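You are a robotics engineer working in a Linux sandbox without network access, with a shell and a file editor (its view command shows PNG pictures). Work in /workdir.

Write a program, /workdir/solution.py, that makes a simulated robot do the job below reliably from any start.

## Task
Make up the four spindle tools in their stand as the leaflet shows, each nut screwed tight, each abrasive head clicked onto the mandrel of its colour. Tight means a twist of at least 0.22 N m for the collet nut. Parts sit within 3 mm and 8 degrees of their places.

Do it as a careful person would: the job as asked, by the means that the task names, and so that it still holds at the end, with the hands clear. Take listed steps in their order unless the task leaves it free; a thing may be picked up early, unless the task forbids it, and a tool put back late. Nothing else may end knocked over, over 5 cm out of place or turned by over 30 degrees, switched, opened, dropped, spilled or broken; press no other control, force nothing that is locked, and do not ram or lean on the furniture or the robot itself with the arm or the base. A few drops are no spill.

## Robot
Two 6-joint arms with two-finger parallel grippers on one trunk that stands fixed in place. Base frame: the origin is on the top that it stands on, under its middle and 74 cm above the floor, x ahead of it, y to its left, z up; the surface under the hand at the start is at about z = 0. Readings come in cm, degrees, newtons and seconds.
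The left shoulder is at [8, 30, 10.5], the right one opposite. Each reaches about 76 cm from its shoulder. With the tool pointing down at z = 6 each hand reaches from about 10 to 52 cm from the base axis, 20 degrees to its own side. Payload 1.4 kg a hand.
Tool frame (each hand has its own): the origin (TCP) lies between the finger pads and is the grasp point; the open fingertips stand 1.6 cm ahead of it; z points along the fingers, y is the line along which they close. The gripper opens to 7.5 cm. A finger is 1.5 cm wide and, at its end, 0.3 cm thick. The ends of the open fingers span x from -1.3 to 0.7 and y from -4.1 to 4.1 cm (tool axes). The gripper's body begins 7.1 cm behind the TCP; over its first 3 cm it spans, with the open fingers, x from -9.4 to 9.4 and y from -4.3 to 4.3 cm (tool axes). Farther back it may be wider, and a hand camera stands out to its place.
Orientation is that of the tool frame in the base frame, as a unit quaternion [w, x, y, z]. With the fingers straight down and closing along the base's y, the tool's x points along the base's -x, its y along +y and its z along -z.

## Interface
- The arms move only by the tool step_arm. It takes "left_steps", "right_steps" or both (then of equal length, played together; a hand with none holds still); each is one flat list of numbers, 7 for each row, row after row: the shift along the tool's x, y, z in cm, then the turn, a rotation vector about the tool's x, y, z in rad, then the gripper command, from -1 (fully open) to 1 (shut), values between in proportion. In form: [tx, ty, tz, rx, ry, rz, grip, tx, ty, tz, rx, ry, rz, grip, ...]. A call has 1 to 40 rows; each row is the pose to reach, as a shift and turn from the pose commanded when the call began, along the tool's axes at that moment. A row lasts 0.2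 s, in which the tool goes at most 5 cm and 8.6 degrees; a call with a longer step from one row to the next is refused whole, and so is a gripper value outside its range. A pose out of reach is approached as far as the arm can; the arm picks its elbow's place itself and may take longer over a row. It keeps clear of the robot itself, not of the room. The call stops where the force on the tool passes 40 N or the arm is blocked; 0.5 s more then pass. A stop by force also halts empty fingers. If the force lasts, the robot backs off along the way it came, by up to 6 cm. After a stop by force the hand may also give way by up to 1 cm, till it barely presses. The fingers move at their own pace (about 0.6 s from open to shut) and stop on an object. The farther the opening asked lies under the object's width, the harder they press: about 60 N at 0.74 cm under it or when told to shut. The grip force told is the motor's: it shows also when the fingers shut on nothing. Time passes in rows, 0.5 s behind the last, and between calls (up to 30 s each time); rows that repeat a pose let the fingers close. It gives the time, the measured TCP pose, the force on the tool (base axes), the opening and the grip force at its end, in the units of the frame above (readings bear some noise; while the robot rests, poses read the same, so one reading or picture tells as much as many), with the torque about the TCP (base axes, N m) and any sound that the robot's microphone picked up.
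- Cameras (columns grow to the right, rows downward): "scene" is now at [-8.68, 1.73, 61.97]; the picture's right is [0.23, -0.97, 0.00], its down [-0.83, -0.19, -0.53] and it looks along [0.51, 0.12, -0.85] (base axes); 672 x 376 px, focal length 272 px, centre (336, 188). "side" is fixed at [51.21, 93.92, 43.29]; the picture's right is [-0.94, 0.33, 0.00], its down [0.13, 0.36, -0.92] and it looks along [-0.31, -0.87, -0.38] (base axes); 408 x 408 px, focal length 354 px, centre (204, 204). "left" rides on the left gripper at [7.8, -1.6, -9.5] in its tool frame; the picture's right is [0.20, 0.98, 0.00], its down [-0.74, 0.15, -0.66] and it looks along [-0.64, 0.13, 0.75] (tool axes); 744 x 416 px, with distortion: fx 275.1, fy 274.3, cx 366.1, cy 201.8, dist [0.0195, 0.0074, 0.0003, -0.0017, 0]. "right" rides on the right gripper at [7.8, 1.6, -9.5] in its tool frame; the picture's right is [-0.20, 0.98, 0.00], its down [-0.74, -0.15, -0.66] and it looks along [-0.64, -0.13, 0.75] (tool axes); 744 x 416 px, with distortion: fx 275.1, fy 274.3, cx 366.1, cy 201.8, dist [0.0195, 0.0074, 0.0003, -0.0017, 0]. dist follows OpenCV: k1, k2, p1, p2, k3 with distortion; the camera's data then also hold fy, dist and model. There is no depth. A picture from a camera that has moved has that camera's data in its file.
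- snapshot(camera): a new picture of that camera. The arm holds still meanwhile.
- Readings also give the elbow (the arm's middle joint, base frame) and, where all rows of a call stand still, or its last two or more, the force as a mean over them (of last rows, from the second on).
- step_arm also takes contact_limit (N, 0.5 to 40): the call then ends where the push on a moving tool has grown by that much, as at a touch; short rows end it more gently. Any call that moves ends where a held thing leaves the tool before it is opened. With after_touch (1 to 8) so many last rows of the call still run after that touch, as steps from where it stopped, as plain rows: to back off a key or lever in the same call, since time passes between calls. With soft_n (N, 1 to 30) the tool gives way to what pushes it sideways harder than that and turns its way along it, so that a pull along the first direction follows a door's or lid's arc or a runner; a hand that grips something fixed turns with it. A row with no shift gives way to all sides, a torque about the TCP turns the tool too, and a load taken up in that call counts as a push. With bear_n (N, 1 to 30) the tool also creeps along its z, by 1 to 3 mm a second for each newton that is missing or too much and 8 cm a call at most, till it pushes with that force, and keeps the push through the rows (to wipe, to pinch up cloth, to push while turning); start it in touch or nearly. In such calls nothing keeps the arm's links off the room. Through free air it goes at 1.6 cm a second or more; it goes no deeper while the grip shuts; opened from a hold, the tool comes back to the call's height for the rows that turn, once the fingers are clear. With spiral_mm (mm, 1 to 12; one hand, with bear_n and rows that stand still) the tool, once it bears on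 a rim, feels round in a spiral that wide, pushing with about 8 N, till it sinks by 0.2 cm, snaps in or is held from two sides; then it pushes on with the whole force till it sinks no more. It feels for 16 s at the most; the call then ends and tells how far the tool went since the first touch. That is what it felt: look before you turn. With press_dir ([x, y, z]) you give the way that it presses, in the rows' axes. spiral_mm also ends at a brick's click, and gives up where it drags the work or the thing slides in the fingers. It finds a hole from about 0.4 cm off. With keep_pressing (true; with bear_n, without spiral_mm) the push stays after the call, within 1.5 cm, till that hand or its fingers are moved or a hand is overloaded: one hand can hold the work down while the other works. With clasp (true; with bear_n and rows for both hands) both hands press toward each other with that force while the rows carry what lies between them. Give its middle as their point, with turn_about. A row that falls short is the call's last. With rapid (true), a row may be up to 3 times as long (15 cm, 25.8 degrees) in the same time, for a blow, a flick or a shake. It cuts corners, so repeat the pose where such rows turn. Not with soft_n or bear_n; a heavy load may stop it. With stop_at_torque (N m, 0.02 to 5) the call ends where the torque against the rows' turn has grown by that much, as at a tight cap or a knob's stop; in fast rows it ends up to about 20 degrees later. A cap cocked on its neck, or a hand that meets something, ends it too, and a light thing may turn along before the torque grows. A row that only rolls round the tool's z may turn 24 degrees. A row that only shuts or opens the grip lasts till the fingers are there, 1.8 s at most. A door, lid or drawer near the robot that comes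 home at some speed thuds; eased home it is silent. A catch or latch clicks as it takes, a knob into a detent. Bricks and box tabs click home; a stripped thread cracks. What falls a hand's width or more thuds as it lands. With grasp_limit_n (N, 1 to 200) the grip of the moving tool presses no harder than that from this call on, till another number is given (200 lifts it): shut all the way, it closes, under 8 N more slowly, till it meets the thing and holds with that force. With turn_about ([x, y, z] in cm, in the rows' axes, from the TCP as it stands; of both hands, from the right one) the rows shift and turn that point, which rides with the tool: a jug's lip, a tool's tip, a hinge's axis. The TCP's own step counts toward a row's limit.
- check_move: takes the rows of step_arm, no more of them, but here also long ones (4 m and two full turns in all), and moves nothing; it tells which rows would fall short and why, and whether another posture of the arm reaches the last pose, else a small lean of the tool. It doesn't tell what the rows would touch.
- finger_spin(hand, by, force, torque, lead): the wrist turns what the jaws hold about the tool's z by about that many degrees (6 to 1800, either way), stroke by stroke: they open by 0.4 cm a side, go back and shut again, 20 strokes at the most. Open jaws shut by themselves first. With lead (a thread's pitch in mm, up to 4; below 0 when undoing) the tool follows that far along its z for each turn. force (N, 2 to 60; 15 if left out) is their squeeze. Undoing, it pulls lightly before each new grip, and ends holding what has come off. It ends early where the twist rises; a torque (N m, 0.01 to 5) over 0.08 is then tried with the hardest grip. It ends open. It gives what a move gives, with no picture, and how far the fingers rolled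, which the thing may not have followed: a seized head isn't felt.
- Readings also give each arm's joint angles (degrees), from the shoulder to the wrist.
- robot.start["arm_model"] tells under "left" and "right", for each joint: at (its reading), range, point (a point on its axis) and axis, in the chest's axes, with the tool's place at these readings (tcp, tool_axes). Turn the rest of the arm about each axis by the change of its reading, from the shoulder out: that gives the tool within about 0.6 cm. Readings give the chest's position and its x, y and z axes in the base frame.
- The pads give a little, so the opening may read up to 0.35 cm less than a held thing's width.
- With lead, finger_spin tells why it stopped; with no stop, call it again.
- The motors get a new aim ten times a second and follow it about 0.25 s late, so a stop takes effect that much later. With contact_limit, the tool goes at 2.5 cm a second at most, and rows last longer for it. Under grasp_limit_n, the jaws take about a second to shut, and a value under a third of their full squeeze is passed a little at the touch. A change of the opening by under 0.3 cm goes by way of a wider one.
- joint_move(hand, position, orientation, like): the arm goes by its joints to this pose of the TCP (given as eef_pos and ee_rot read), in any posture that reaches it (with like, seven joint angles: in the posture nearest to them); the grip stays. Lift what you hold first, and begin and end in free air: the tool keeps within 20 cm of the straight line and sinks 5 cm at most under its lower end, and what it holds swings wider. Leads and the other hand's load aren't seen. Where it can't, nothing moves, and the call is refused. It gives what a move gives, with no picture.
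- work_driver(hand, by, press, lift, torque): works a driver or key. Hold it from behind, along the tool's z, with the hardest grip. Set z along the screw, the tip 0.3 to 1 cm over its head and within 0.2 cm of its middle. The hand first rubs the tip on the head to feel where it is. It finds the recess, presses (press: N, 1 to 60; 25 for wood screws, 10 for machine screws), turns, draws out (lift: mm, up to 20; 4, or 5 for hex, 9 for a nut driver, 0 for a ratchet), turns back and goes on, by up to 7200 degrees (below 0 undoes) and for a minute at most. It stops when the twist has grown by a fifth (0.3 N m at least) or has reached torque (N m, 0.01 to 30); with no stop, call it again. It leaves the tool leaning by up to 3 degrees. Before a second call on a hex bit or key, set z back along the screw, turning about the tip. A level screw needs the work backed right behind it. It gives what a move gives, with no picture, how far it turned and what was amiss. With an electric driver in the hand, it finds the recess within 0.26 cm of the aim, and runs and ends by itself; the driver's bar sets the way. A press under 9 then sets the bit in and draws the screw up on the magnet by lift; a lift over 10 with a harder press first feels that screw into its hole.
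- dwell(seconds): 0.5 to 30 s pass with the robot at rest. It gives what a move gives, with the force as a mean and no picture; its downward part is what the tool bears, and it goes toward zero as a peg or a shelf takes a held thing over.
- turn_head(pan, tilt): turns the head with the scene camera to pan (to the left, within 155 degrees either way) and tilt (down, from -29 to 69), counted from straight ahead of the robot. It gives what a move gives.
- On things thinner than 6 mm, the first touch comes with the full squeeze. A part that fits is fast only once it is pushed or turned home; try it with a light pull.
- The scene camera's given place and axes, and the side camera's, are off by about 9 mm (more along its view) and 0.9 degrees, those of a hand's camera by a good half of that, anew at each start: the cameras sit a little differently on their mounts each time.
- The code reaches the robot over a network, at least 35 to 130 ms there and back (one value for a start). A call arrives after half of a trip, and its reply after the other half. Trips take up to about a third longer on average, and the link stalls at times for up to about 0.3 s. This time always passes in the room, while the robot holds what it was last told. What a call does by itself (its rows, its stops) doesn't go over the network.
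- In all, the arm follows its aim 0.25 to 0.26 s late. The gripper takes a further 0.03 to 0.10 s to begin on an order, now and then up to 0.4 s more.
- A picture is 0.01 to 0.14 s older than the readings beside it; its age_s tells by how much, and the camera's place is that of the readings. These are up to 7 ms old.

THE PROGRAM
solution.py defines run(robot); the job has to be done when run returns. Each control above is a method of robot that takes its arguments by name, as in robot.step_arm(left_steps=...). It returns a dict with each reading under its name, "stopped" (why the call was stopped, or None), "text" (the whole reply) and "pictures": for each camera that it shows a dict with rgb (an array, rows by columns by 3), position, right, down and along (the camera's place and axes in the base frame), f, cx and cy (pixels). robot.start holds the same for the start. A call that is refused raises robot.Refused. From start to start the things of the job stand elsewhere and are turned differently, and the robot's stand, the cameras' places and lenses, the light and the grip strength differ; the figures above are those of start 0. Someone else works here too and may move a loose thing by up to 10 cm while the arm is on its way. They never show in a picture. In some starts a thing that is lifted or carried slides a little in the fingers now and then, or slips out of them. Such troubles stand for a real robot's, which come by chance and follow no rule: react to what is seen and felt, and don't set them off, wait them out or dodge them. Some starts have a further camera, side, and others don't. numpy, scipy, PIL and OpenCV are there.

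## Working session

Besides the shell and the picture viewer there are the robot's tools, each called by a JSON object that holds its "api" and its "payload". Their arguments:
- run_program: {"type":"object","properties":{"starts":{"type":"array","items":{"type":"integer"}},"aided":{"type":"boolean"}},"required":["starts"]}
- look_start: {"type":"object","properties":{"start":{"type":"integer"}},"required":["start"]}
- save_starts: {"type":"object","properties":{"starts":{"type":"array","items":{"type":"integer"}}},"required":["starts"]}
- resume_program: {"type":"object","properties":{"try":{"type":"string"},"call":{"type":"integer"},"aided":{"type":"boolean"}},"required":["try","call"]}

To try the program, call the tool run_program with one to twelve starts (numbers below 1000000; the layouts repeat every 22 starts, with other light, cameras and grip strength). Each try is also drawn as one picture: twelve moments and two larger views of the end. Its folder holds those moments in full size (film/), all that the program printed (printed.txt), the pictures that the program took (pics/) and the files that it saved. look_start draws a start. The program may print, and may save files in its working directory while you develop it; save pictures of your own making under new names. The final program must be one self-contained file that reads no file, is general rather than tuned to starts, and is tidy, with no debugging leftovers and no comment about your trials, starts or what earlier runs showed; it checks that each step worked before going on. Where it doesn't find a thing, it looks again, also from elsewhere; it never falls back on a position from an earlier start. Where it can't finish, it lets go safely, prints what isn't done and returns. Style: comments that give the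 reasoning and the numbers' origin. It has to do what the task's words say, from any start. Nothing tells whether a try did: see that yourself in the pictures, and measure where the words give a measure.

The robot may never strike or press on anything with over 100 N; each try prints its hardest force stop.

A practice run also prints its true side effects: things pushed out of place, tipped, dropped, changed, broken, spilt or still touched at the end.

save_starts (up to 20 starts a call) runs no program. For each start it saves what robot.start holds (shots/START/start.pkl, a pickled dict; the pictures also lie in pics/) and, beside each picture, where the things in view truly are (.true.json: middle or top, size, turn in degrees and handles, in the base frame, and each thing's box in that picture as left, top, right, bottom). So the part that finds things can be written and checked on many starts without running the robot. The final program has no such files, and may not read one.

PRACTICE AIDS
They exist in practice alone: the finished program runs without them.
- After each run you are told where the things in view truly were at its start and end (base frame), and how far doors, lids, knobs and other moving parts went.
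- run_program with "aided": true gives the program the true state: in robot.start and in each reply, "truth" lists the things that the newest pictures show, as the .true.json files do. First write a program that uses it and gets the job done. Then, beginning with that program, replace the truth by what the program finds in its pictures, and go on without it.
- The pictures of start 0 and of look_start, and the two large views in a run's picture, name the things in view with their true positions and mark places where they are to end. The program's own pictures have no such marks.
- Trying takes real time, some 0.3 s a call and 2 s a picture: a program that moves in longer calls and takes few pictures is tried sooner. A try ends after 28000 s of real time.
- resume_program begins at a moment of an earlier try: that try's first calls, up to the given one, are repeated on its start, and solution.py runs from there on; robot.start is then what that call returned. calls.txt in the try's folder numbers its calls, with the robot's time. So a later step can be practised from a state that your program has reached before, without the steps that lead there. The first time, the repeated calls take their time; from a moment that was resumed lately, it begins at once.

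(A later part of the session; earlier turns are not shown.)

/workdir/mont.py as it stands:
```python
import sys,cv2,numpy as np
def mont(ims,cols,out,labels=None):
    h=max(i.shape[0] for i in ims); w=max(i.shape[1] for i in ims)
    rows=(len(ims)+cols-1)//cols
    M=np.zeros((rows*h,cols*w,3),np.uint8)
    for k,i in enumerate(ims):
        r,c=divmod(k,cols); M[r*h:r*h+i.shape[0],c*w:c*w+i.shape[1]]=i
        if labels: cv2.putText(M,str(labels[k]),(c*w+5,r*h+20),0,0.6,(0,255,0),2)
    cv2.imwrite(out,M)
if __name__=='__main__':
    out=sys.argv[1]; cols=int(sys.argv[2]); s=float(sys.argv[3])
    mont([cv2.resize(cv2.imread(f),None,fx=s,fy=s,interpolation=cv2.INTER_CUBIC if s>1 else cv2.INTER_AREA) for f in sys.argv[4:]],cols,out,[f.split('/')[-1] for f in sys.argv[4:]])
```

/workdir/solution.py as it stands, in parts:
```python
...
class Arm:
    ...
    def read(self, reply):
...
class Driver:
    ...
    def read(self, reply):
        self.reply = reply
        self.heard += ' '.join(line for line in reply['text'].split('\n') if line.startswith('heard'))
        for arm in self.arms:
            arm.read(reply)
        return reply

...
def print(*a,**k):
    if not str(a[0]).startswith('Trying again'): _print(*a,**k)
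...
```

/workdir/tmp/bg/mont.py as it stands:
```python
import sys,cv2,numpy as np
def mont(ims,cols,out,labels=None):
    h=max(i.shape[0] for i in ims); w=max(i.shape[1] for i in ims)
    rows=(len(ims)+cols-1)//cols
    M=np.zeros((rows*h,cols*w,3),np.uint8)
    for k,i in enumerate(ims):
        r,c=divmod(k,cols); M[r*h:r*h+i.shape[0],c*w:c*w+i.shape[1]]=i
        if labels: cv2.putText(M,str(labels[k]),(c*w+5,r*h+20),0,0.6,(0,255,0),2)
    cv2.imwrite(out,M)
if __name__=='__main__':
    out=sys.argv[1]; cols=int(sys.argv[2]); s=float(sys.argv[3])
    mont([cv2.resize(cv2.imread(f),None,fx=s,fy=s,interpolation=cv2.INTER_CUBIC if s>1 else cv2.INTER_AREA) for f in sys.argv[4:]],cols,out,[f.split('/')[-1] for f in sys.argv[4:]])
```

```bash
cd /workdir && export OMP_NUM_THREADS=1 && ./build.sh && rm -rf tmp/src_final && cp -r src tmp/src_final && cat src/c_pictures.py && python - <<'EOF'
import ast,re,collections
s=open('/workdir/solution.py').read(); t=ast.parse(s)
names=collections.Counter(re.findall(r'[A-Za-z_]\w*',s))
defs=[n.name for n in ast.walk(t) if isinstance(n,(ast.FunctionDef,ast.ClassDef))]+[x.id for n in t.body if isinstance(n,ast.Assign) for tg in n.targets for x in ast.walk(tg) if isinstance(x,ast.Name)]
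print('unused:',[d for d in defs if names[d]<2])
print('lines',s.count('\n'),'longest',max(map(len,s.split('\n'))))
for w in ('open\\(','pickle','truth','trial','debug','TODO','\\bseed','layout','earlier run','time\\.'): print(w,[l.strip()[:80] for l in s.split('\n') if re.search(w,l,re.I)])
print([l.strip() for l in s.split('\n') if 'print(' in l])
EOF
python replay.py 033_start72 130; md5sum solution.py
```

```text
# ---------------------------------------------------------------------------------------------
# Pictures, and what the models would look like in them.
# ---------------------------------------------------------------------------------------------

class Rays:
    """Rays from one eye, with the first surface that each meets: the table, or a body."""

    def __init__(self, eye, directions, scene=(), table=True):
        self.eye, self.directions = eye, directions
        sinking = (directions[:, Z] < -1e-3) & table
        self.depth = np.where(sinking, -eye[Z] / np.minimum(directions[:, Z], -1e-3), 1e3)
        self.material = np.full(len(directions), MATERIAL.table)
        self.index = np.full(len(directions), -1)
        self.normal = np.tile(UP, (len(directions), 1))
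        for index, (body, pose) in enumerate(scene):
            self.add(body.shape, pose, index)

    def add(self, shape, pose, index=0):
        def passing(eye, directions, centre, radius):
            offset = centre - eye
            along = directions @ offset
            return np.flatnonzero((offset @ offset - along**2 < radius**2) & (along > -radius))

        axes = pose[:3, :3]
        near = passing(self.eye, self.directions, place(pose) + axes @ shape.ball[0], shape.ball[1])
        if not len(near):
            return
        eye, directions = (self.eye - place(pose)) @ axes, self.directions[near] @ axes
        for solid in shape.solids:
            close = passing(eye, directions, *solid.ball)
            if not len(close):
                continue
            rate = directions[close] @ solid.planes[:, :3].T + 1e-12
            depth = -(solid.planes[:, :3] @ eye + solid.planes[:, 3]) / rate
            entries = np.where(rate < 0, depth, -1e9)
            entry, leave = entries.max(1), np.where(rate >= 0, depth, 1e9).min(1)
            hit = (0 < entry) & (entry < leave) & (entry < self.depth[near[close]])
            rays = near[close[hit]]
            self.depth[rays], self.material[rays], self.index[rays] = entry[hit], solid.material, index
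            self.normal[rays] = solid.planes[entries[hit].argmax(1), :3] @ axes.T

    def points(self):
        return self.eye + self.directions * self.depth[:, None]


class View:
    """One picture, with the arms' readings at the time. World.stage gives it its pose."""

    def __init__(self, camera, picture, postures):
        self.camera, self.postures = camera, postures
        self.rgb = np.ascontiguousarray(picture['rgb'], np.uint8)
        self.size = np.array(self.rgb.shape[1::-1])
        self.focal = np.array([picture['f'], picture.get('fy', picture['f'])])
        self.centre = np.array([picture['cx'], picture['cy']])
        self.lens = np.array(picture.get('dist', np.zeros(5)), float)
        self.told = shift(picture['position'])
        axes = np.transpose([picture[name] for name in ('right', 'down', 'along')])
        self.told[:3, :3] = Rotation.from_matrix(axes).as_matrix()
        self.pose, self.frames, self.cells, self.fitted = self.told, None, None, False

    def project(self, points):
        """Pixels of points; those behind the camera land far outside the picture."""
        local = (points - place(self.pose)) @ self.pose[:3, :3]
        depth = np.maximum(local[..., Z], .3)
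        x, y = np.clip(local[..., X] / depth, -3, 3), np.clip(local[..., Y] / depth, -3, 3)
        k1, k2, p1, p2 = self.lens[:4]
        square = x * x + y * y
        gain = 1 + square * (k1 + k2 * square) + 2 * (p1 * y + p2 * x)
        pixels = np.stack([x * gain + p2 * square, y * gain + p1 * square], -1)
        return np.where(local[..., Z:] > .3, pixels * self.focal + self.centre, -3000)

    def directions(self, pixels):
        matrix = np.vstack([np.c_[np.diag(self.focal), self.centre], UP])
        flat = cv2.undistortPoints(pixels.astype(float).reshape(-1, 1, 2), matrix, self.lens)[:, 0]
        return unit(np.c_[flat, np.ones(len(flat))] @ self.pose[:3, :3].T)

    def cast(self, pixels, scene):
        return Rays(place(self.pose), self.directions(pixels), scene)

    def lattice(self, stride):
        rows, columns = grid(*[np.arange(stride // 2, n, stride) for n in self.size[::-1]])
        return np.c_[columns, rows]

    def shows(self, pixels, margin=2):
        return ((pixels > margin) & (pixels < self.size - 1 - margin)).all(-1)

    def cells_at(self, pixels):
        pixels = np.clip(pixels + .5, 0, self.size - 1).astype(np.int32)
        return self.cells[pixels[..., 1], pixels[..., 0]]

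    def flow(self, points):
        """How the pixels of points move with a twist of space: n x 2 x 6."""
        moved = self.project(points[:, None] + .01 * np.eye(3)) - self.project(points)[:, None]
        by_shift = np.swapaxes(moved, 1, 2) / .01
        return np.concatenate([by_shift, np.cross(points[:, None], by_shift)], -1)

    def outline(self, scene, wanted, spacing):
        """Evenly spaced points on the visible edges of some bodies, with what lies each side."""
        eye, found = place(self.pose), []
        for index in wanted:
            body, pose = scene[index]
            local_eye = (eye - place(pose)) @ pose[:3, :3]
            facing = np.einsum('efk,ek->ef', body.shape.flanks, local_eye - body.shape.edges[:, 0]) > 0
            edges = body.shape.edges[facing.any(1) & (body.shape.sharp | ~facing.all(1))]
            # Long edges are cut into pieces of 2 cm, since near pieces look longer than far ones.
            pieces = np.ceil(norm(edges[:, 1] - edges[:, 0]) / 2).astype(int)
            edge = np.repeat(np.arange(len(edges)), pieces)
            run = (edges[edge, 1] - edges[edge, 0]) / pieces[edge, None]
            start = edges[edge, 0] + run * (np.arange(len(edge)) - np.searchsorted(edge, edge))[:, None]
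            sight = start + run / 2 - local_eye
            count = norm(np.cross(run, sight)) / np.maximum(norm(sight), 4)**2 * self.focal[0] / spacing
            marks = np.arange(.5, count.sum())
            k = np.searchsorted(count.cumsum(), marks)
            points = start[k] + run[k] * ((count.cumsum()[k] - marks) / count[k])[:, None]
            found.append((np.full(len(k), index), points, carry(pose, points),
                          carry(pose, points + .01 * unit(run[k]))))
        index, local, points, ahead = map(np.concatenate, zip(*found))
        pixels = self.project(points)
        keep = np.flatnonzero(self.shows(pixels, 5))
        if not len(keep):
            return None
        normals = unit(self.project(ahead[keep]) - pixels[keep])[:, ::-1] * (1, -1)
        beside = self.directions(np.vstack([pixels[keep] - 1.5 * normals, pixels[keep] + 1.5 * normals]))
        rays = Rays(eye, np.vstack([unit(points[keep] - eye), beside]), scene)
        behind = norm(points[keep] - eye) - rays.depth.reshape(3, -1)
        sides, facets = rays.material.reshape(3, -1)[1:], rays.normal.reshape(3, -1, 3)[1:]
        visible = (behind[0] < .04) & (behind.max(0) < 1.2) & (sides != MATERIAL.robot).all(0)
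        visible &= (sides[0] != sides[1]) | ((facets[0] * facets[1]).sum(1) < .7)
        keep = keep[visible]
        if not len(keep):
            return None
        return SimpleNamespace(index=index[keep], local=local[keep], normals=normals[visible],
                               sides=sides[:, visible])

    def edges_near(self, pixels, outline, doubt):
        """For each outline point, the likeliest edge along its normal: offset and quality."""
        offsets = np.arange(-1, 1.001, 1 / 32) * 16
        offsets = offsets[abs(offsets) <= min(2.5 * doubt.max(), 13) + 3]
        line = pixels[:, None] + offsets[:, None] * outline.normals[:, None]
        along = outline.normals[:, None, ::-1] * (1, -1)
        # Three lines average the grain, and the square root evens it between dark and bright.
        profile = np.mean([cv2.remap(self.rgb, (line + k * along).astype(np.float32), None, cv2.INTER_LINEAR,
                                     borderMode=cv2.BORDER_REPLICATE) for k in (-1, 0, 1)], 0)
        profile = 12 * np.sqrt(profile + 8)
        slope = norm(profile[:, 2:] - profile[:, :-2])
        before, peak, after, offsets = slope[:, 2:-4], slope[:, 3:-3], slope[:, 4:-2], offsets[4:-4]
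        cells = self.cells_at(line)
        fits = np.minimum(ODDS[outline.sides[0, :, None], cells[:, :-8]] / 2, 1)
        fits += np.minimum(ODDS[outline.sides[1, :, None], cells[:, 8:]] / 2, 1)
        quality = np.clip((peak - 3) / 10, 0, 1) * (.2 + .4 * fits) * (peak >= before) * (peak > after)
        best = (quality * np.exp(-.5 * (offsets / doubt[:, None])**2)).argmax(1)
        before, peak, after, quality = [a[np.arange(len(best)), best] for a in (before, peak, after, quality)]
        fine = np.clip(.25 * (after - before) / (2 * peak - before - after + 1e-6), -.25, .25)
        return offsets[best] + fine, quality * (abs(offsets[best]) < 3 * doubt)


unused: []
lines 2511 longest 110
open\( []
pickle []
truth []
trial []
debug []
TODO []
\bseed []
layout []
earlier run []
time\. ['"""One picture, with the arms\' readings at the time. World.stage gives it its po']
["print(f'The survey failed: {trouble}.')", 'print(f\'{"Trying again" if dead_ends < 3 else "Leaving this step"}: {trouble}.\')', "print(f'The {arm.name} arm is not parked: {trouble}.')", "print('Not done: no part has been put into the stand.')", 'print(f\'Not done: the {tool} tool still lacks its {", ".join(station.lacking())}.\')', "print(f'Not done: the nut of the {tool} tool is not tight.')"]
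replayed
a9d85e3728318a447492c05afa4635c5  solution.py
```

{"api": "run_program", "payload": {"starts": [220,229,230,231,232,233,234,237]}}

```text
start 220: the program ran to its end; ended at 1697 s after 827 calls; force stops 0; side effects: none; picture: runs/036_start220/film.png
truly, at the start (base frame, cm): collet chuck middle [18.7, 38.6, 2.3], turned 91.0 degrees; spring collet middle [17.0, 21.2, 1.7], turned 122.0 degrees; router bit middle [32.5, -19.3, 4.9], turned -90.0 degrees; collet chuck middle [15.0, 50.0, 4.8], turned 75.0 degrees; spring collet middle [41.7, 25.8, 1.7], turned 115.0 degrees; red mandrel middle [32.5, -10.3, 4.6], turned -90.0 degrees; collet chuck middle [27.6, 27.8, 4.8], turned -82.0 degrees; spring collet middle [52.6, 27.1, 1.7], turned 142.0 degrees; blue mandrel middle [32.5, -23.8, 4.6], turned -90.0 degrees; collet chuck middle [39.4, 19.2, 4.8], turned 163.0 degrees; spring collet middle [49.9, 34.8, 1.7], turned 81.0 degrees; yellow mandrel middle [32.5, -14.8, 4.6], turned -90.0 degrees; collet nut middle [20.9, 15.2, 1.2], turned 103.0 degrees; collet nut middle [17.0, -9.4, 1.2], turned -7.0 degrees; flap wheel middle [51.9, -3.7, 1.9], turned 93.0 degrees; collet nut middle [24.5, -27.8, 1.2], turned -154.0 degrees
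truly, at the end (base frame, cm): collet chuck middle [33.0, 16.2, 6.2], turned -93.0 degrees; spring collet middle [33.0, 1.7, 10.5], turned 143.0 degrees; router bit middle [33.0, 23.3, 12.1], turned -17.0 degrees; collet chuck middle [33.0, 23.3, 6.2], turned -93.0 degrees; spring collet middle [33.1, 9.0, 10.5], turned 102.0 degrees; collet chuck middle [33.0, 9.0, 6.2], turned -93.0 degrees; spring collet middle [33.0, 16.1, 10.5], turned 109.0 degrees; blue mandrel middle [33.1, 9.0, 11.8], turned -14.0 degrees; collet chuck middle [33.0, 1.7, 6.2], turned 87.0 degrees; spring collet middle [33.0, 23.3, 10.5], turned 56.0 degrees; yellow mandrel middle [33.1, 1.8, 11.8], turned -72.0 degrees; collet nut middle [33.0, 23.3, 11.3], turned 124.0 degrees; collet nut middle [33.0, 9.0, 11.3], turned 2.0 degrees; flap wheel middle [33.0, 16.1, 16.6], turned 98.0 degrees; collet nut middle [33.0, 1.7, 11.3], turned 156.0 degrees; felt bob middle [33.0, 9.0, 17.3], turned 21.0 degrees
Trying again: the fingers did not shut on the collet.
Trying again: the fingers did not shut on the collet.
Trying again: the collet is not where it was.
Trying again: the disc pad would not go in.

start 229: the program ran to its end; ended at 1758 s after 852 calls; force stops 0; side effects: none; picture: runs/036_start229/film.png
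truly, at the start (base frame, cm): collet chuck middle [20.6, 14.1, 4.8], turned 157.0 degrees; spring collet middle [41.9, 24.4, 1.7], turned 46.0 degrees; router bit middle [27.5, -19.3, 4.9], turned -90.0 degrees; collet chuck middle [36.0, 63.6, 2.2], turned -51.0 degrees; spring collet middle [10.0, 52.6, 1.7], turned 107.0 degrees; red mandrel middle [27.5, -10.3, 4.6], turned -90.0 degrees; collet chuck middle [22.3, 47.3, 4.8], turned 145.0 degrees; spring collet middle [41.4, 41.9, 1.7], turned 103.0 degrees; blue mandrel middle [27.5, -23.8, 4.6], turned -90.0 degrees; collet chuck middle [22.0, 51.9, 1.9], turned 29.0 degrees; spring collet middle [35.9, 8.0, 1.7], turned 64.0 degrees; yellow mandrel middle [27.5, -14.8, 4.6], turned -90.0 degrees; collet nut middle [21.1, -30.3, 1.2], turned -77.0 degrees; collet nut middle [42.5, -12.3, 1.2], turned -46.0 degrees; flap wheel middle [16.8, -0.8, 1.9], turned 127.0 degrees; collet nut middle [36.7, 1.0, 1.2], turned 103.0 degrees
truly, at the end (base frame, cm): collet chuck middle [28.0, 1.8, 6.2], turned 87.0 degrees; spring collet middle [27.9, 8.9, 10.5], turned 27.0 degrees; router bit middle [28.0, 23.4, 12.1], turned -55.0 degrees; collet chuck middle [28.0, 23.3, 6.2], turned -93.0 degrees; spring collet middle [28.0, 23.4, 10.5], turned 16.0 degrees; red mandrel middle [28.0, 16.2, 11.8], turned -70.0 degrees; collet chuck middle [28.0, 8.9, 6.2], turned 87.0 degrees; spring collet middle [28.0, 16.2, 10.5], turned 70.0 degrees; blue mandrel middle [27.9, 8.9, 11.8], turned -32.0 degrees; collet chuck middle [28.0, 16.2, 6.2], turned -93.0 degrees; spring collet middle [28.0, 1.7, 10.5], turned 4.0 degrees; yellow mandrel middle [28.0, 1.7, 11.8], turned -83.0 degrees; collet nut middle [28.0, 1.8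, 11.3], turned 14.0 degrees; collet nut middle [28.0, 16.2, 11.3], turned -59.0 degrees; flap wheel middle [27.9, 16.2, 16.7], turned 170.0 degrees; collet nut middle [28.0, 23.3, 11.3], turned -117.0 degrees
Trying again: the collet is not where it was.
Trying again: the nut slipped out of the fingers.
Trying again: no free path for the left arm.
Trying again: the left arm cannot reach.

start 230: the program ran to its end; ended at 1506 s after 767 calls; force stops 0; side effects: none; picture: runs/036_start230/film.png
truly, at the start (base frame, cm): collet chuck middle [26.0, 21.7, 4.8], turned -31.0 degrees; spring collet middle [38.6, 23.7, 1.7], turned 2.0 degrees; router bit middle [32.5, -19.3, 4.9], turned -90.0 degrees; collet chuck middle [48.0, 19.1, 4.8], turned -126.0 degrees; spring collet middle [37.1, 54.9, 1.7], turned -96.0 degrees; red mandrel middle [32.5, -10.3, 4.6], turned -90.0 degrees; collet chuck middle [26.9, 54.0, 4.8], turned -149.0 degrees; spring collet middle [12.9, 34.4, 1.7], turned -112.0 degrees; blue mandrel middle [32.5, -23.8, 4.6], turned -90.0 degrees; collet chuck middle [41.7, 9.9, 4.8], turned 140.0 degrees; spring collet middle [53.2, 44.4, 1.7], turned -94.0 degrees; yellow mandrel middle [32.5, -14.8, 4.6], turned -90.0 degrees; collet nut middle [53.8, -19.1, 1.2], turned 95.0 degrees; collet nut middle [17.4, 12.6, 1.2], turned -39.0 degrees; flap wheel middle [41.5, -2.6, 1.9], turned -55.0 degrees; collet nut middle [28.4, -35.2, 1.2], turned 159.0 degrees
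truly, at the end (base frame, cm): collet chuck middle [33.0, 16.2, 6.2], turned -93.0 degrees; spring collet middle [33.0, 1.7, 10.5], turned -52.0 degrees; router bit middle [33.0, 23.3, 12.1], turned -22.0 degrees; collet chuck middle [33.0, 8.9, 6.2], turned -93.0 degrees; spring collet middle [33.0, 23.3, 10.5], turned -153.0 degrees; red mandrel middle [33.0, 16.1, 11.8], turned -63.0 degrees; collet chuck middle [33.0, 23.4, 6.2], turned 87.0 degrees; spring collet middle [33.0, 8.9, 10.5], turned -108.0 degrees; blue mandrel middle [33.0, 8.9, 11.8], turned -15.0 degrees; collet chuck middle [33.0, 1.6, 6.2], turned 87.0 degrees; spring collet middle [33.0, 16.1, 10.5], turned -136.0 degrees; yellow mandrel middle [33.0, 1.6, 11.8], turned -72.0 degrees; collet nut middle [33.0, 8.9, 11.3], turned 161.0 degrees; collet nut middle [33.0, 23.4, 11.3], turned -71.0 degrees; flap wheel middle [32.9, 16.2, 16.7], turned -78.0 degrees; collet nut middle [33.0, 1.6, 11.3], turned -94.0 degrees
Trying again: the left arm would have met the robot.
Trying again: the left arm would have met the robot.
Trying again: the left arm would have met the robot.

start 231: the program ran to its end; ended at 1689 s after 842 calls; force stops 0; side effects: none; picture: runs/036_start231/film.png
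truly, at the start (base frame, cm): collet chuck middle [11.2, 7.0, 4.8], turned -113.0 degrees; spring collet middle [39.5, -5.3, 1.7], turned 136.0 degrees; router bit middle [32.5, -39.3, 4.9], turned -90.0 degrees; collet chuck middle [13.3, 22.4, 4.8], turned -21.0 degrees; spring collet middle [18.1, -1.4, 1.7], turned -74.0 degrees; red mandrel middle [32.5, -30.3, 4.6], turned -90.0 degrees; collet chuck middle [48.9, 1.4, 4.8], turned 78.0 degrees; spring collet middle [27.2, 11.9, 1.7], turned 147.0 degrees; blue mandrel middle [32.5, -43.8, 4.6], turned -90.0 degrees; collet chuck middle [48.7, 14.8, 4.8], turned -105.0 degrees; spring collet middle [48.6, -4.8, 1.7], turned -59.0 degrees; yellow mandrel middle [32.5, -34.8, 4.6], turned -90.0 degrees; collet nut middle [40.7, -15.3, 1.2], turned -25.0 degrees; collet nut middle [20.0, -30.9, 1.2], turned 167.0 degrees; flap wheel middle [15.1, -19.4, 1.9], turned 105.0 degrees; collet nut middle [49.5, -26.1, 1.2], turned -119.0 degrees
truly, at the end (base frame, cm): collet chuck middle [33.0, -11.2, 6.2], turned -93.0 degrees; router bit middle [32.9, 3.4, 12.1], turned -22.0 degrees; collet chuck middle [33.0, 3.4, 6.2], turned -93.0 degrees; spring collet middle [33.0, -3.9, 10.5], turned -100.0 degrees; red mandrel middle [33.0, -3.9, 11.8], turned -52.0 degrees; collet chuck middle [33.0, -18.2, 6.2], turned 87.0 degrees; spring collet middle [33.0, 3.4, 10.5], turned 83.0 degrees; blue mandrel middle [33.0, -11.1, 11.8], turned -23.0 degrees; collet chuck middle [33.0, -3.8, 6.2], turned -93.0 degrees; spring collet middle [33.0, -11.1, 10.5], turned -53.0 degrees; yellow mandrel middle [33.0, -18.3, 11.8], turned -68.0 degrees; collet nut middle [33.0, 3.4, 11.3], turned -96.0 degrees; collet nut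 middle [33.0, -11.2, 11.3], turned -109.0 degrees; flap wheel middle [32.9, -4.0, 16.7], turned 141.0 degrees; collet nut middle [33.0, -3.8, 11.3], turned -65.0 degrees; felt bob middle [32.9, -11.2, 17.3], turned 112.0 degrees
Trying again: the collet slipped out of the fingers.
Trying again: the nut slipped out of the fingers.

start 232: the program ran to its end; ended at 1590 s after 822 calls; force stops 0; side effects: none; picture: runs/036_start232/film.png
truly, at the start (base frame, cm): collet chuck middle [35.8, 41.1, 5.0], turned 41.0 degrees; spring collet middle [28.0, 43.0, 1.1], turned 38.0 degrees; router bit middle [32.5, -9.3, 4.9], turned -90.0 degrees; collet chuck middle [8.3, 46.5, 4.8], turned -62.0 degrees; spring collet middle [12.1, 18.7, 1.7], turned -91.0 degrees; red mandrel middle [32.5, -0.3, 4.6], turned -90.0 degrees; collet chuck middle [36.2, 62.6, 4.8], turned -33.0 degrees; spring collet middle [52.3, 38.1, 1.7], turned -129.0 degrees; blue mandrel middle [32.5, -13.8, 4.6], turned -90.0 degrees; collet chuck middle [47.7, 13.2, 4.8], turned 55.0 degrees; spring collet middle [13.3, 55.8, 1.7], turned 100.0 degrees; yellow mandrel middle [32.5, -4.8, 4.6], turned -90.0 degrees; collet nut middle [40.3, 25.4, 1.2], turned 65.0 degrees; collet nut middle [22.3, 24.2, 1.2], turned 114.0 degrees; flap wheel middle [45.6, -12.1, 2.2], turned 92.0 degrees; collet nut middle [17.4, 12.5, 1.2], turned -23.0 degrees
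truly, at the end (base frame, cm): collet chuck middle [33.0, 19.0, 6.2], turned -93.0 degrees; spring collet middle [33.0, 26.1, 10.5], turned -43.0 degrees; router bit middle [33.0, 33.3, 12.1], turned -17.0 degrees; collet chuck middle [33.0, 26.1, 6.2], turned -93.0 degrees; spring collet middle [33.0, 11.6, 10.5], turned -107.0 degrees; red mandrel middle [33.0, 26.0, 11.8], turned -57.0 degrees; collet chuck middle [33.0, 33.3, 6.2], turned -93.0 degrees; spring collet middle [33.0, 19.0, 10.5], turned -162.0 degrees; blue mandrel middle [33.0, 19.0, 11.8], turned -44.0 degrees; collet chuck middle [33.0, 11.7, 6.2], turned 87.0 degrees; spring collet middle [33.0, 33.3, 10.5], turned 16.0 degrees; yellow mandrel middle [33.0, 11.6, 11.8], turned -89.0 degrees; collet nut middle [33.0, 33.3, 11.3], turned 106.0 degrees; collet nut middle [33.0, 26.1, 11.3], turned 42.0 degrees; flap wheel middle [32.9, 26.1, 16.7], turned -69.0 degrees; collet nut middle [33.0, 19.0, 11.3], turned 41.0 degrees

start 233: the program ran to its end; ended at 1374 s after 728 calls; force stops 0; side effects: none; picture: runs/036_start233/film.png
truly, at the start (base frame, cm): collet chuck middle [52.2, 50.0, 4.8], turned 127.0 degrees; spring collet middle [13.3, 55.9, 1.7], turned 159.0 degrees; router bit middle [32.5, -9.3, 4.9], turned -90.0 degrees; collet chuck middle [19.7, 37.1, 4.8], turned -22.0 degrees; spring collet middle [41.9, 61.3, 1.7], turned -115.0 degrees; red mandrel middle [32.5, -0.3, 4.6], turned -90.0 degrees; collet chuck middle [43.7, 30.5, 4.8], turned -160.0 degrees; spring collet middle [24.1, 18.8, 1.7], turned 145.0 degrees; blue mandrel middle [32.5, -13.8, 4.6], turned -90.0 degrees; collet chuck middle [32.8, 73.2, 4.8], turned 67.0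 degrees; spring collet middle [39.7, 38.1, 1.7], turned 139.0 degrees; yellow mandrel middle [32.5, -4.8, 4.6], turned -90.0 degrees; collet nut middle [9.1, -0.9, 1.2], turned -104.0 degrees; collet nut middle [17.1, -6.3, 1.2], turned -172.0 degrees; flap wheel middle [48.5, 9.0, 1.9], turned 32.0 degrees; collet nut middle [23.4, -22.8, 1.2], turned 173.0 degrees
truly, at the end (base frame, cm): collet chuck middle [33.0, 26.1, 6.2], turned 87.0 degrees; spring collet middle [33.1, 26.1, 10.5], turned 73.0 degrees; router bit middle [33.0, 33.3, 12.1], turned -31.0 degrees; collet chuck middle [33.0, 19.0, 6.2], turned -93.0 degrees; spring collet middle [33.0, 33.3, 10.5], turned -158.0 degrees; red mandrel middle [33.1, 26.1, 11.8], turned -72.0 degrees; collet chuck middle [33.0, 11.8, 6.2], turned 87.0 degrees; blue mandrel middle [33.0, 18.9, 11.8], turned -53.0 degrees; collet chuck middle [33.0, 33.3, 6.2], turned 87.0 degrees; spring collet middle [33.0, 19.0, 10.5], turned 118.0 degrees; yellow mandrel middle [33.1, 11.8, 11.8], turned -72.0 degrees; collet nut middle [33.0, 33.3, 11.3], turned -143.0 degrees; collet nut middle [33.0, 26.1, 11.3], turned -128.0 degrees; flap wheel middle [33.0, 26.1, 16.7], turned 64.0 degrees; collet nut middle [33.0, 11.8, 11.3], turned -168.0 degrees; felt bob middle [32.9, 19.0, 17.3], turned -84.0 degrees

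start 234: the program ran to its end; ended at 1681 s after 793 calls; force stops 0; side effects: none; picture: runs/036_start234/film.png
truly, at the start (base frame, cm): collet chuck middle [33.4, 2.8, 4.8], turned -93.0 degrees; spring collet middle [7.2, 7.9, 1.7], turned -167.0 degrees; router bit middle [27.5, -34.3, 4.9], turned -90.0 degrees; collet chuck middle [44.7, 4.1, 4.8], turned 124.0 degrees; spring collet middle [21.4, 37.6, 1.7], turned -66.0 degrees; red mandrel middle [27.5, -25.3, 4.6], turned -90.0 degrees; collet chuck middle [15.4, 40.8, 4.8], turned 81.0 degrees; spring collet middle [-1.4, 19.8, 1.7], turned 94.0 degrees; blue mandrel middle [27.5, -38.8, 4.6], turned -90.0 degrees; collet chuck middle [33.8, 37.4, 4.8], turned 88.0 degrees; spring collet middle [5.7, 13.0, 1.7], turned -46.0 degrees; yellow mandrel middle [27.5, -29.8, 4.6], turned -90.0 degrees; collet nut middle [14.0, -24.2, 1.2], turned 88.0 degrees; collet nut middle [43.3, -16.7, 1.2], turned 69.0 degrees; flap wheel middle [33.7, -24.7, 2.7], turned -25.0 degrees; collet nut middle [30.8, -50.1, 1.2], turned -72.0 degrees
truly, at the end (base frame, cm): collet chuck middle [28.0, -13.3, 6.2], turned -93.0 degrees; spring collet middle [28.0, -13.3, 10.5], turned 120.0 degrees; router bit middle [28.0, 8.3, 12.1], turned -5.0 degrees; collet chuck middle [28.0, -6.1, 6.2], turned 87.0 degrees; red mandrel middle [28.0, 1.1, 11.8], turned -51.0 degrees; collet chuck middle [28.0, 8.3, 6.2], turned -93.0 degrees; spring collet middle [28.0, 1.1, 10.5], turned 91.0 degrees; blue mandrel middle [28.0, -6.1, 11.8], turned -33.0 degrees; collet chuck middle [28.0, 1.1, 6.2], turned 87.0 degrees; spring collet middle [28.0, -6.1, 10.5], turned -131.0 degrees; yellow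 mandrel middle [28.0, -13.3, 11.8], turned -83.0 degrees; collet nut middle [28.0, 1.1, 11.3], turned 118.0 degrees; collet nut middle [28.0, 8.3, 11.3], turned 76.0 degrees; flap wheel middle [27.9, 1.0, 16.7], turned 10.0 degrees; collet nut middle [28.0, -13.3, 11.3], turned -20.0 degrees; felt bob middle [27.9, -6.1, 17.3], turned -21.0 degrees
Trying again: the nut is not where it was.
Trying again: the disc pad has swung too far in the fingers.

start 237: the program ran to its end; ended at 1658 s after 818 calls; force stops 0; side effects: none; picture: runs/036_start237/film.png
truly, at the start (base frame, cm): collet chuck middle [30.2, 25.3, 4.8], turned -169.0 degrees; spring collet middle [49.8, 1.2, 1.7], turned -172.0 degrees; router bit middle [32.5, -49.3, 4.9], turned -90.0 degrees; collet chuck middle [11.9, -15.2, 4.8], turned 117.0 degrees; spring collet middle [49.3, -6.3, 1.7], turned 134.0 degrees; red mandrel middle [32.5, -40.3, 4.6], turned -90.0 degrees; collet chuck middle [21.4, -7.1, 4.8], turned 0.0 degrees; spring collet middle [39.5, -27.1, 1.7], turned -44.0 degrees; blue mandrel middle [32.5, -53.8, 4.6], turned -90.0 degrees; collet chuck middle [11.2, 14.8, 4.8], turned 3.0 degrees; spring collet middle [47.4, 9.2, 1.7], turned 7.0 degrees; yellow mandrel middle [32.5, -44.8, 4.6], turned -90.0 degrees; collet nut middle [27.4, -17.8, 1.2], turned 18.0 degrees; collet nut middle [10.6, -50.8, 1.2], turned -141.0 degrees; flap wheel middle [20.1, -39.3, 1.9], turned -24.0 degrees; collet nut middle [48.8, -55.7, 1.2], turned -100.0 degrees
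truly, at the end (base frame, cm): collet chuck middle [33.0, -6.7, 6.2], turned 87.0 degrees; spring collet middle [33.0, -13.9, 10.5], turned 159.0 degrees; router bit middle [33.0, -6.7, 12.1], turned -10.0 degrees; collet chuck middle [33.0, -28.3, 6.2], turned 87.0 degrees; spring collet middle [33.0, -21.1, 10.5], turned 154.0 degrees; red mandrel middle [33.0, -13.9, 11.8], turned -48.0 degrees; collet chuck middle [33.0, -21.0, 6.2], turned -93.0 degrees; spring collet middle [33.0, -28.3, 10.5], turned -54.0 degrees; blue mandrel middle [32.9, -21.0, 11.8], turned -142.0 degrees; collet chuck middle [33.0, -13.9, 6.2], turned -93.0 degrees; spring collet middle [33.0, -6.7, 10.5], turned -20.0 degrees; yellow mandrel middle [33.0, -28.3, 11.8], turned -32.0 degrees; collet nut middle [33.0, -6.7, 11.3], turned -54.0 degrees; collet nut middle [33.0, -13.9, 11.3], turned -97.0 degrees; flap wheel middle [32.9, -13.9, 16.7], turned -7.0 degrees; collet nut middle [33.0, -21.0, 11.3], turned -65.0 degrees
Trying again: the collet is not where it was.
Trying again: the blue mandrel would not go in.
Trying again: the blue mandrel is not where it was.
```

```bash
cd /workdir && cat > ends.py <<'EOF'
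"""ends.py RUN: zoomed end views of the stand -> tmp/a.png"""
import sys,glob,cv2,json,numpy as np
from mont import mont
ims,names=[],[]
for d in sorted(glob.glob(f'/workdir/runs/{sys.argv[1]}_start*')):
    I=cv2.imread(sorted(glob.glob(d+'/film/*.png'))[-1]); h,w=I.shape[:2]
    s=w/672; cx,cy=int(336*s),int(152*s)
    ims.append(cv2.resize(I[cy-int(55*s):cy+int(55*s),cx-int(75*s):cx+int(75*s)],(450,330),interpolation=cv2.INTER_CUBIC)); names.append(d.split('start')[1])
print(h,w); mont(ims,3,'/workdir/tmp/a.png',names)
EOF
python ends.py 036; ls runs/036_start220; tail -3 runs/036_start220/calls.txt; ls runs/036_start220/pics | tail -4
```

```text
400 640
calls.txt
film
film.png
pics
printed.txt
solution.py
825 1689.4 s step_arm
826 1689.5 s snapshot
827 1696.7 s step_arm
878_left.json
878_left.png
884_left.json
884_left.png
```

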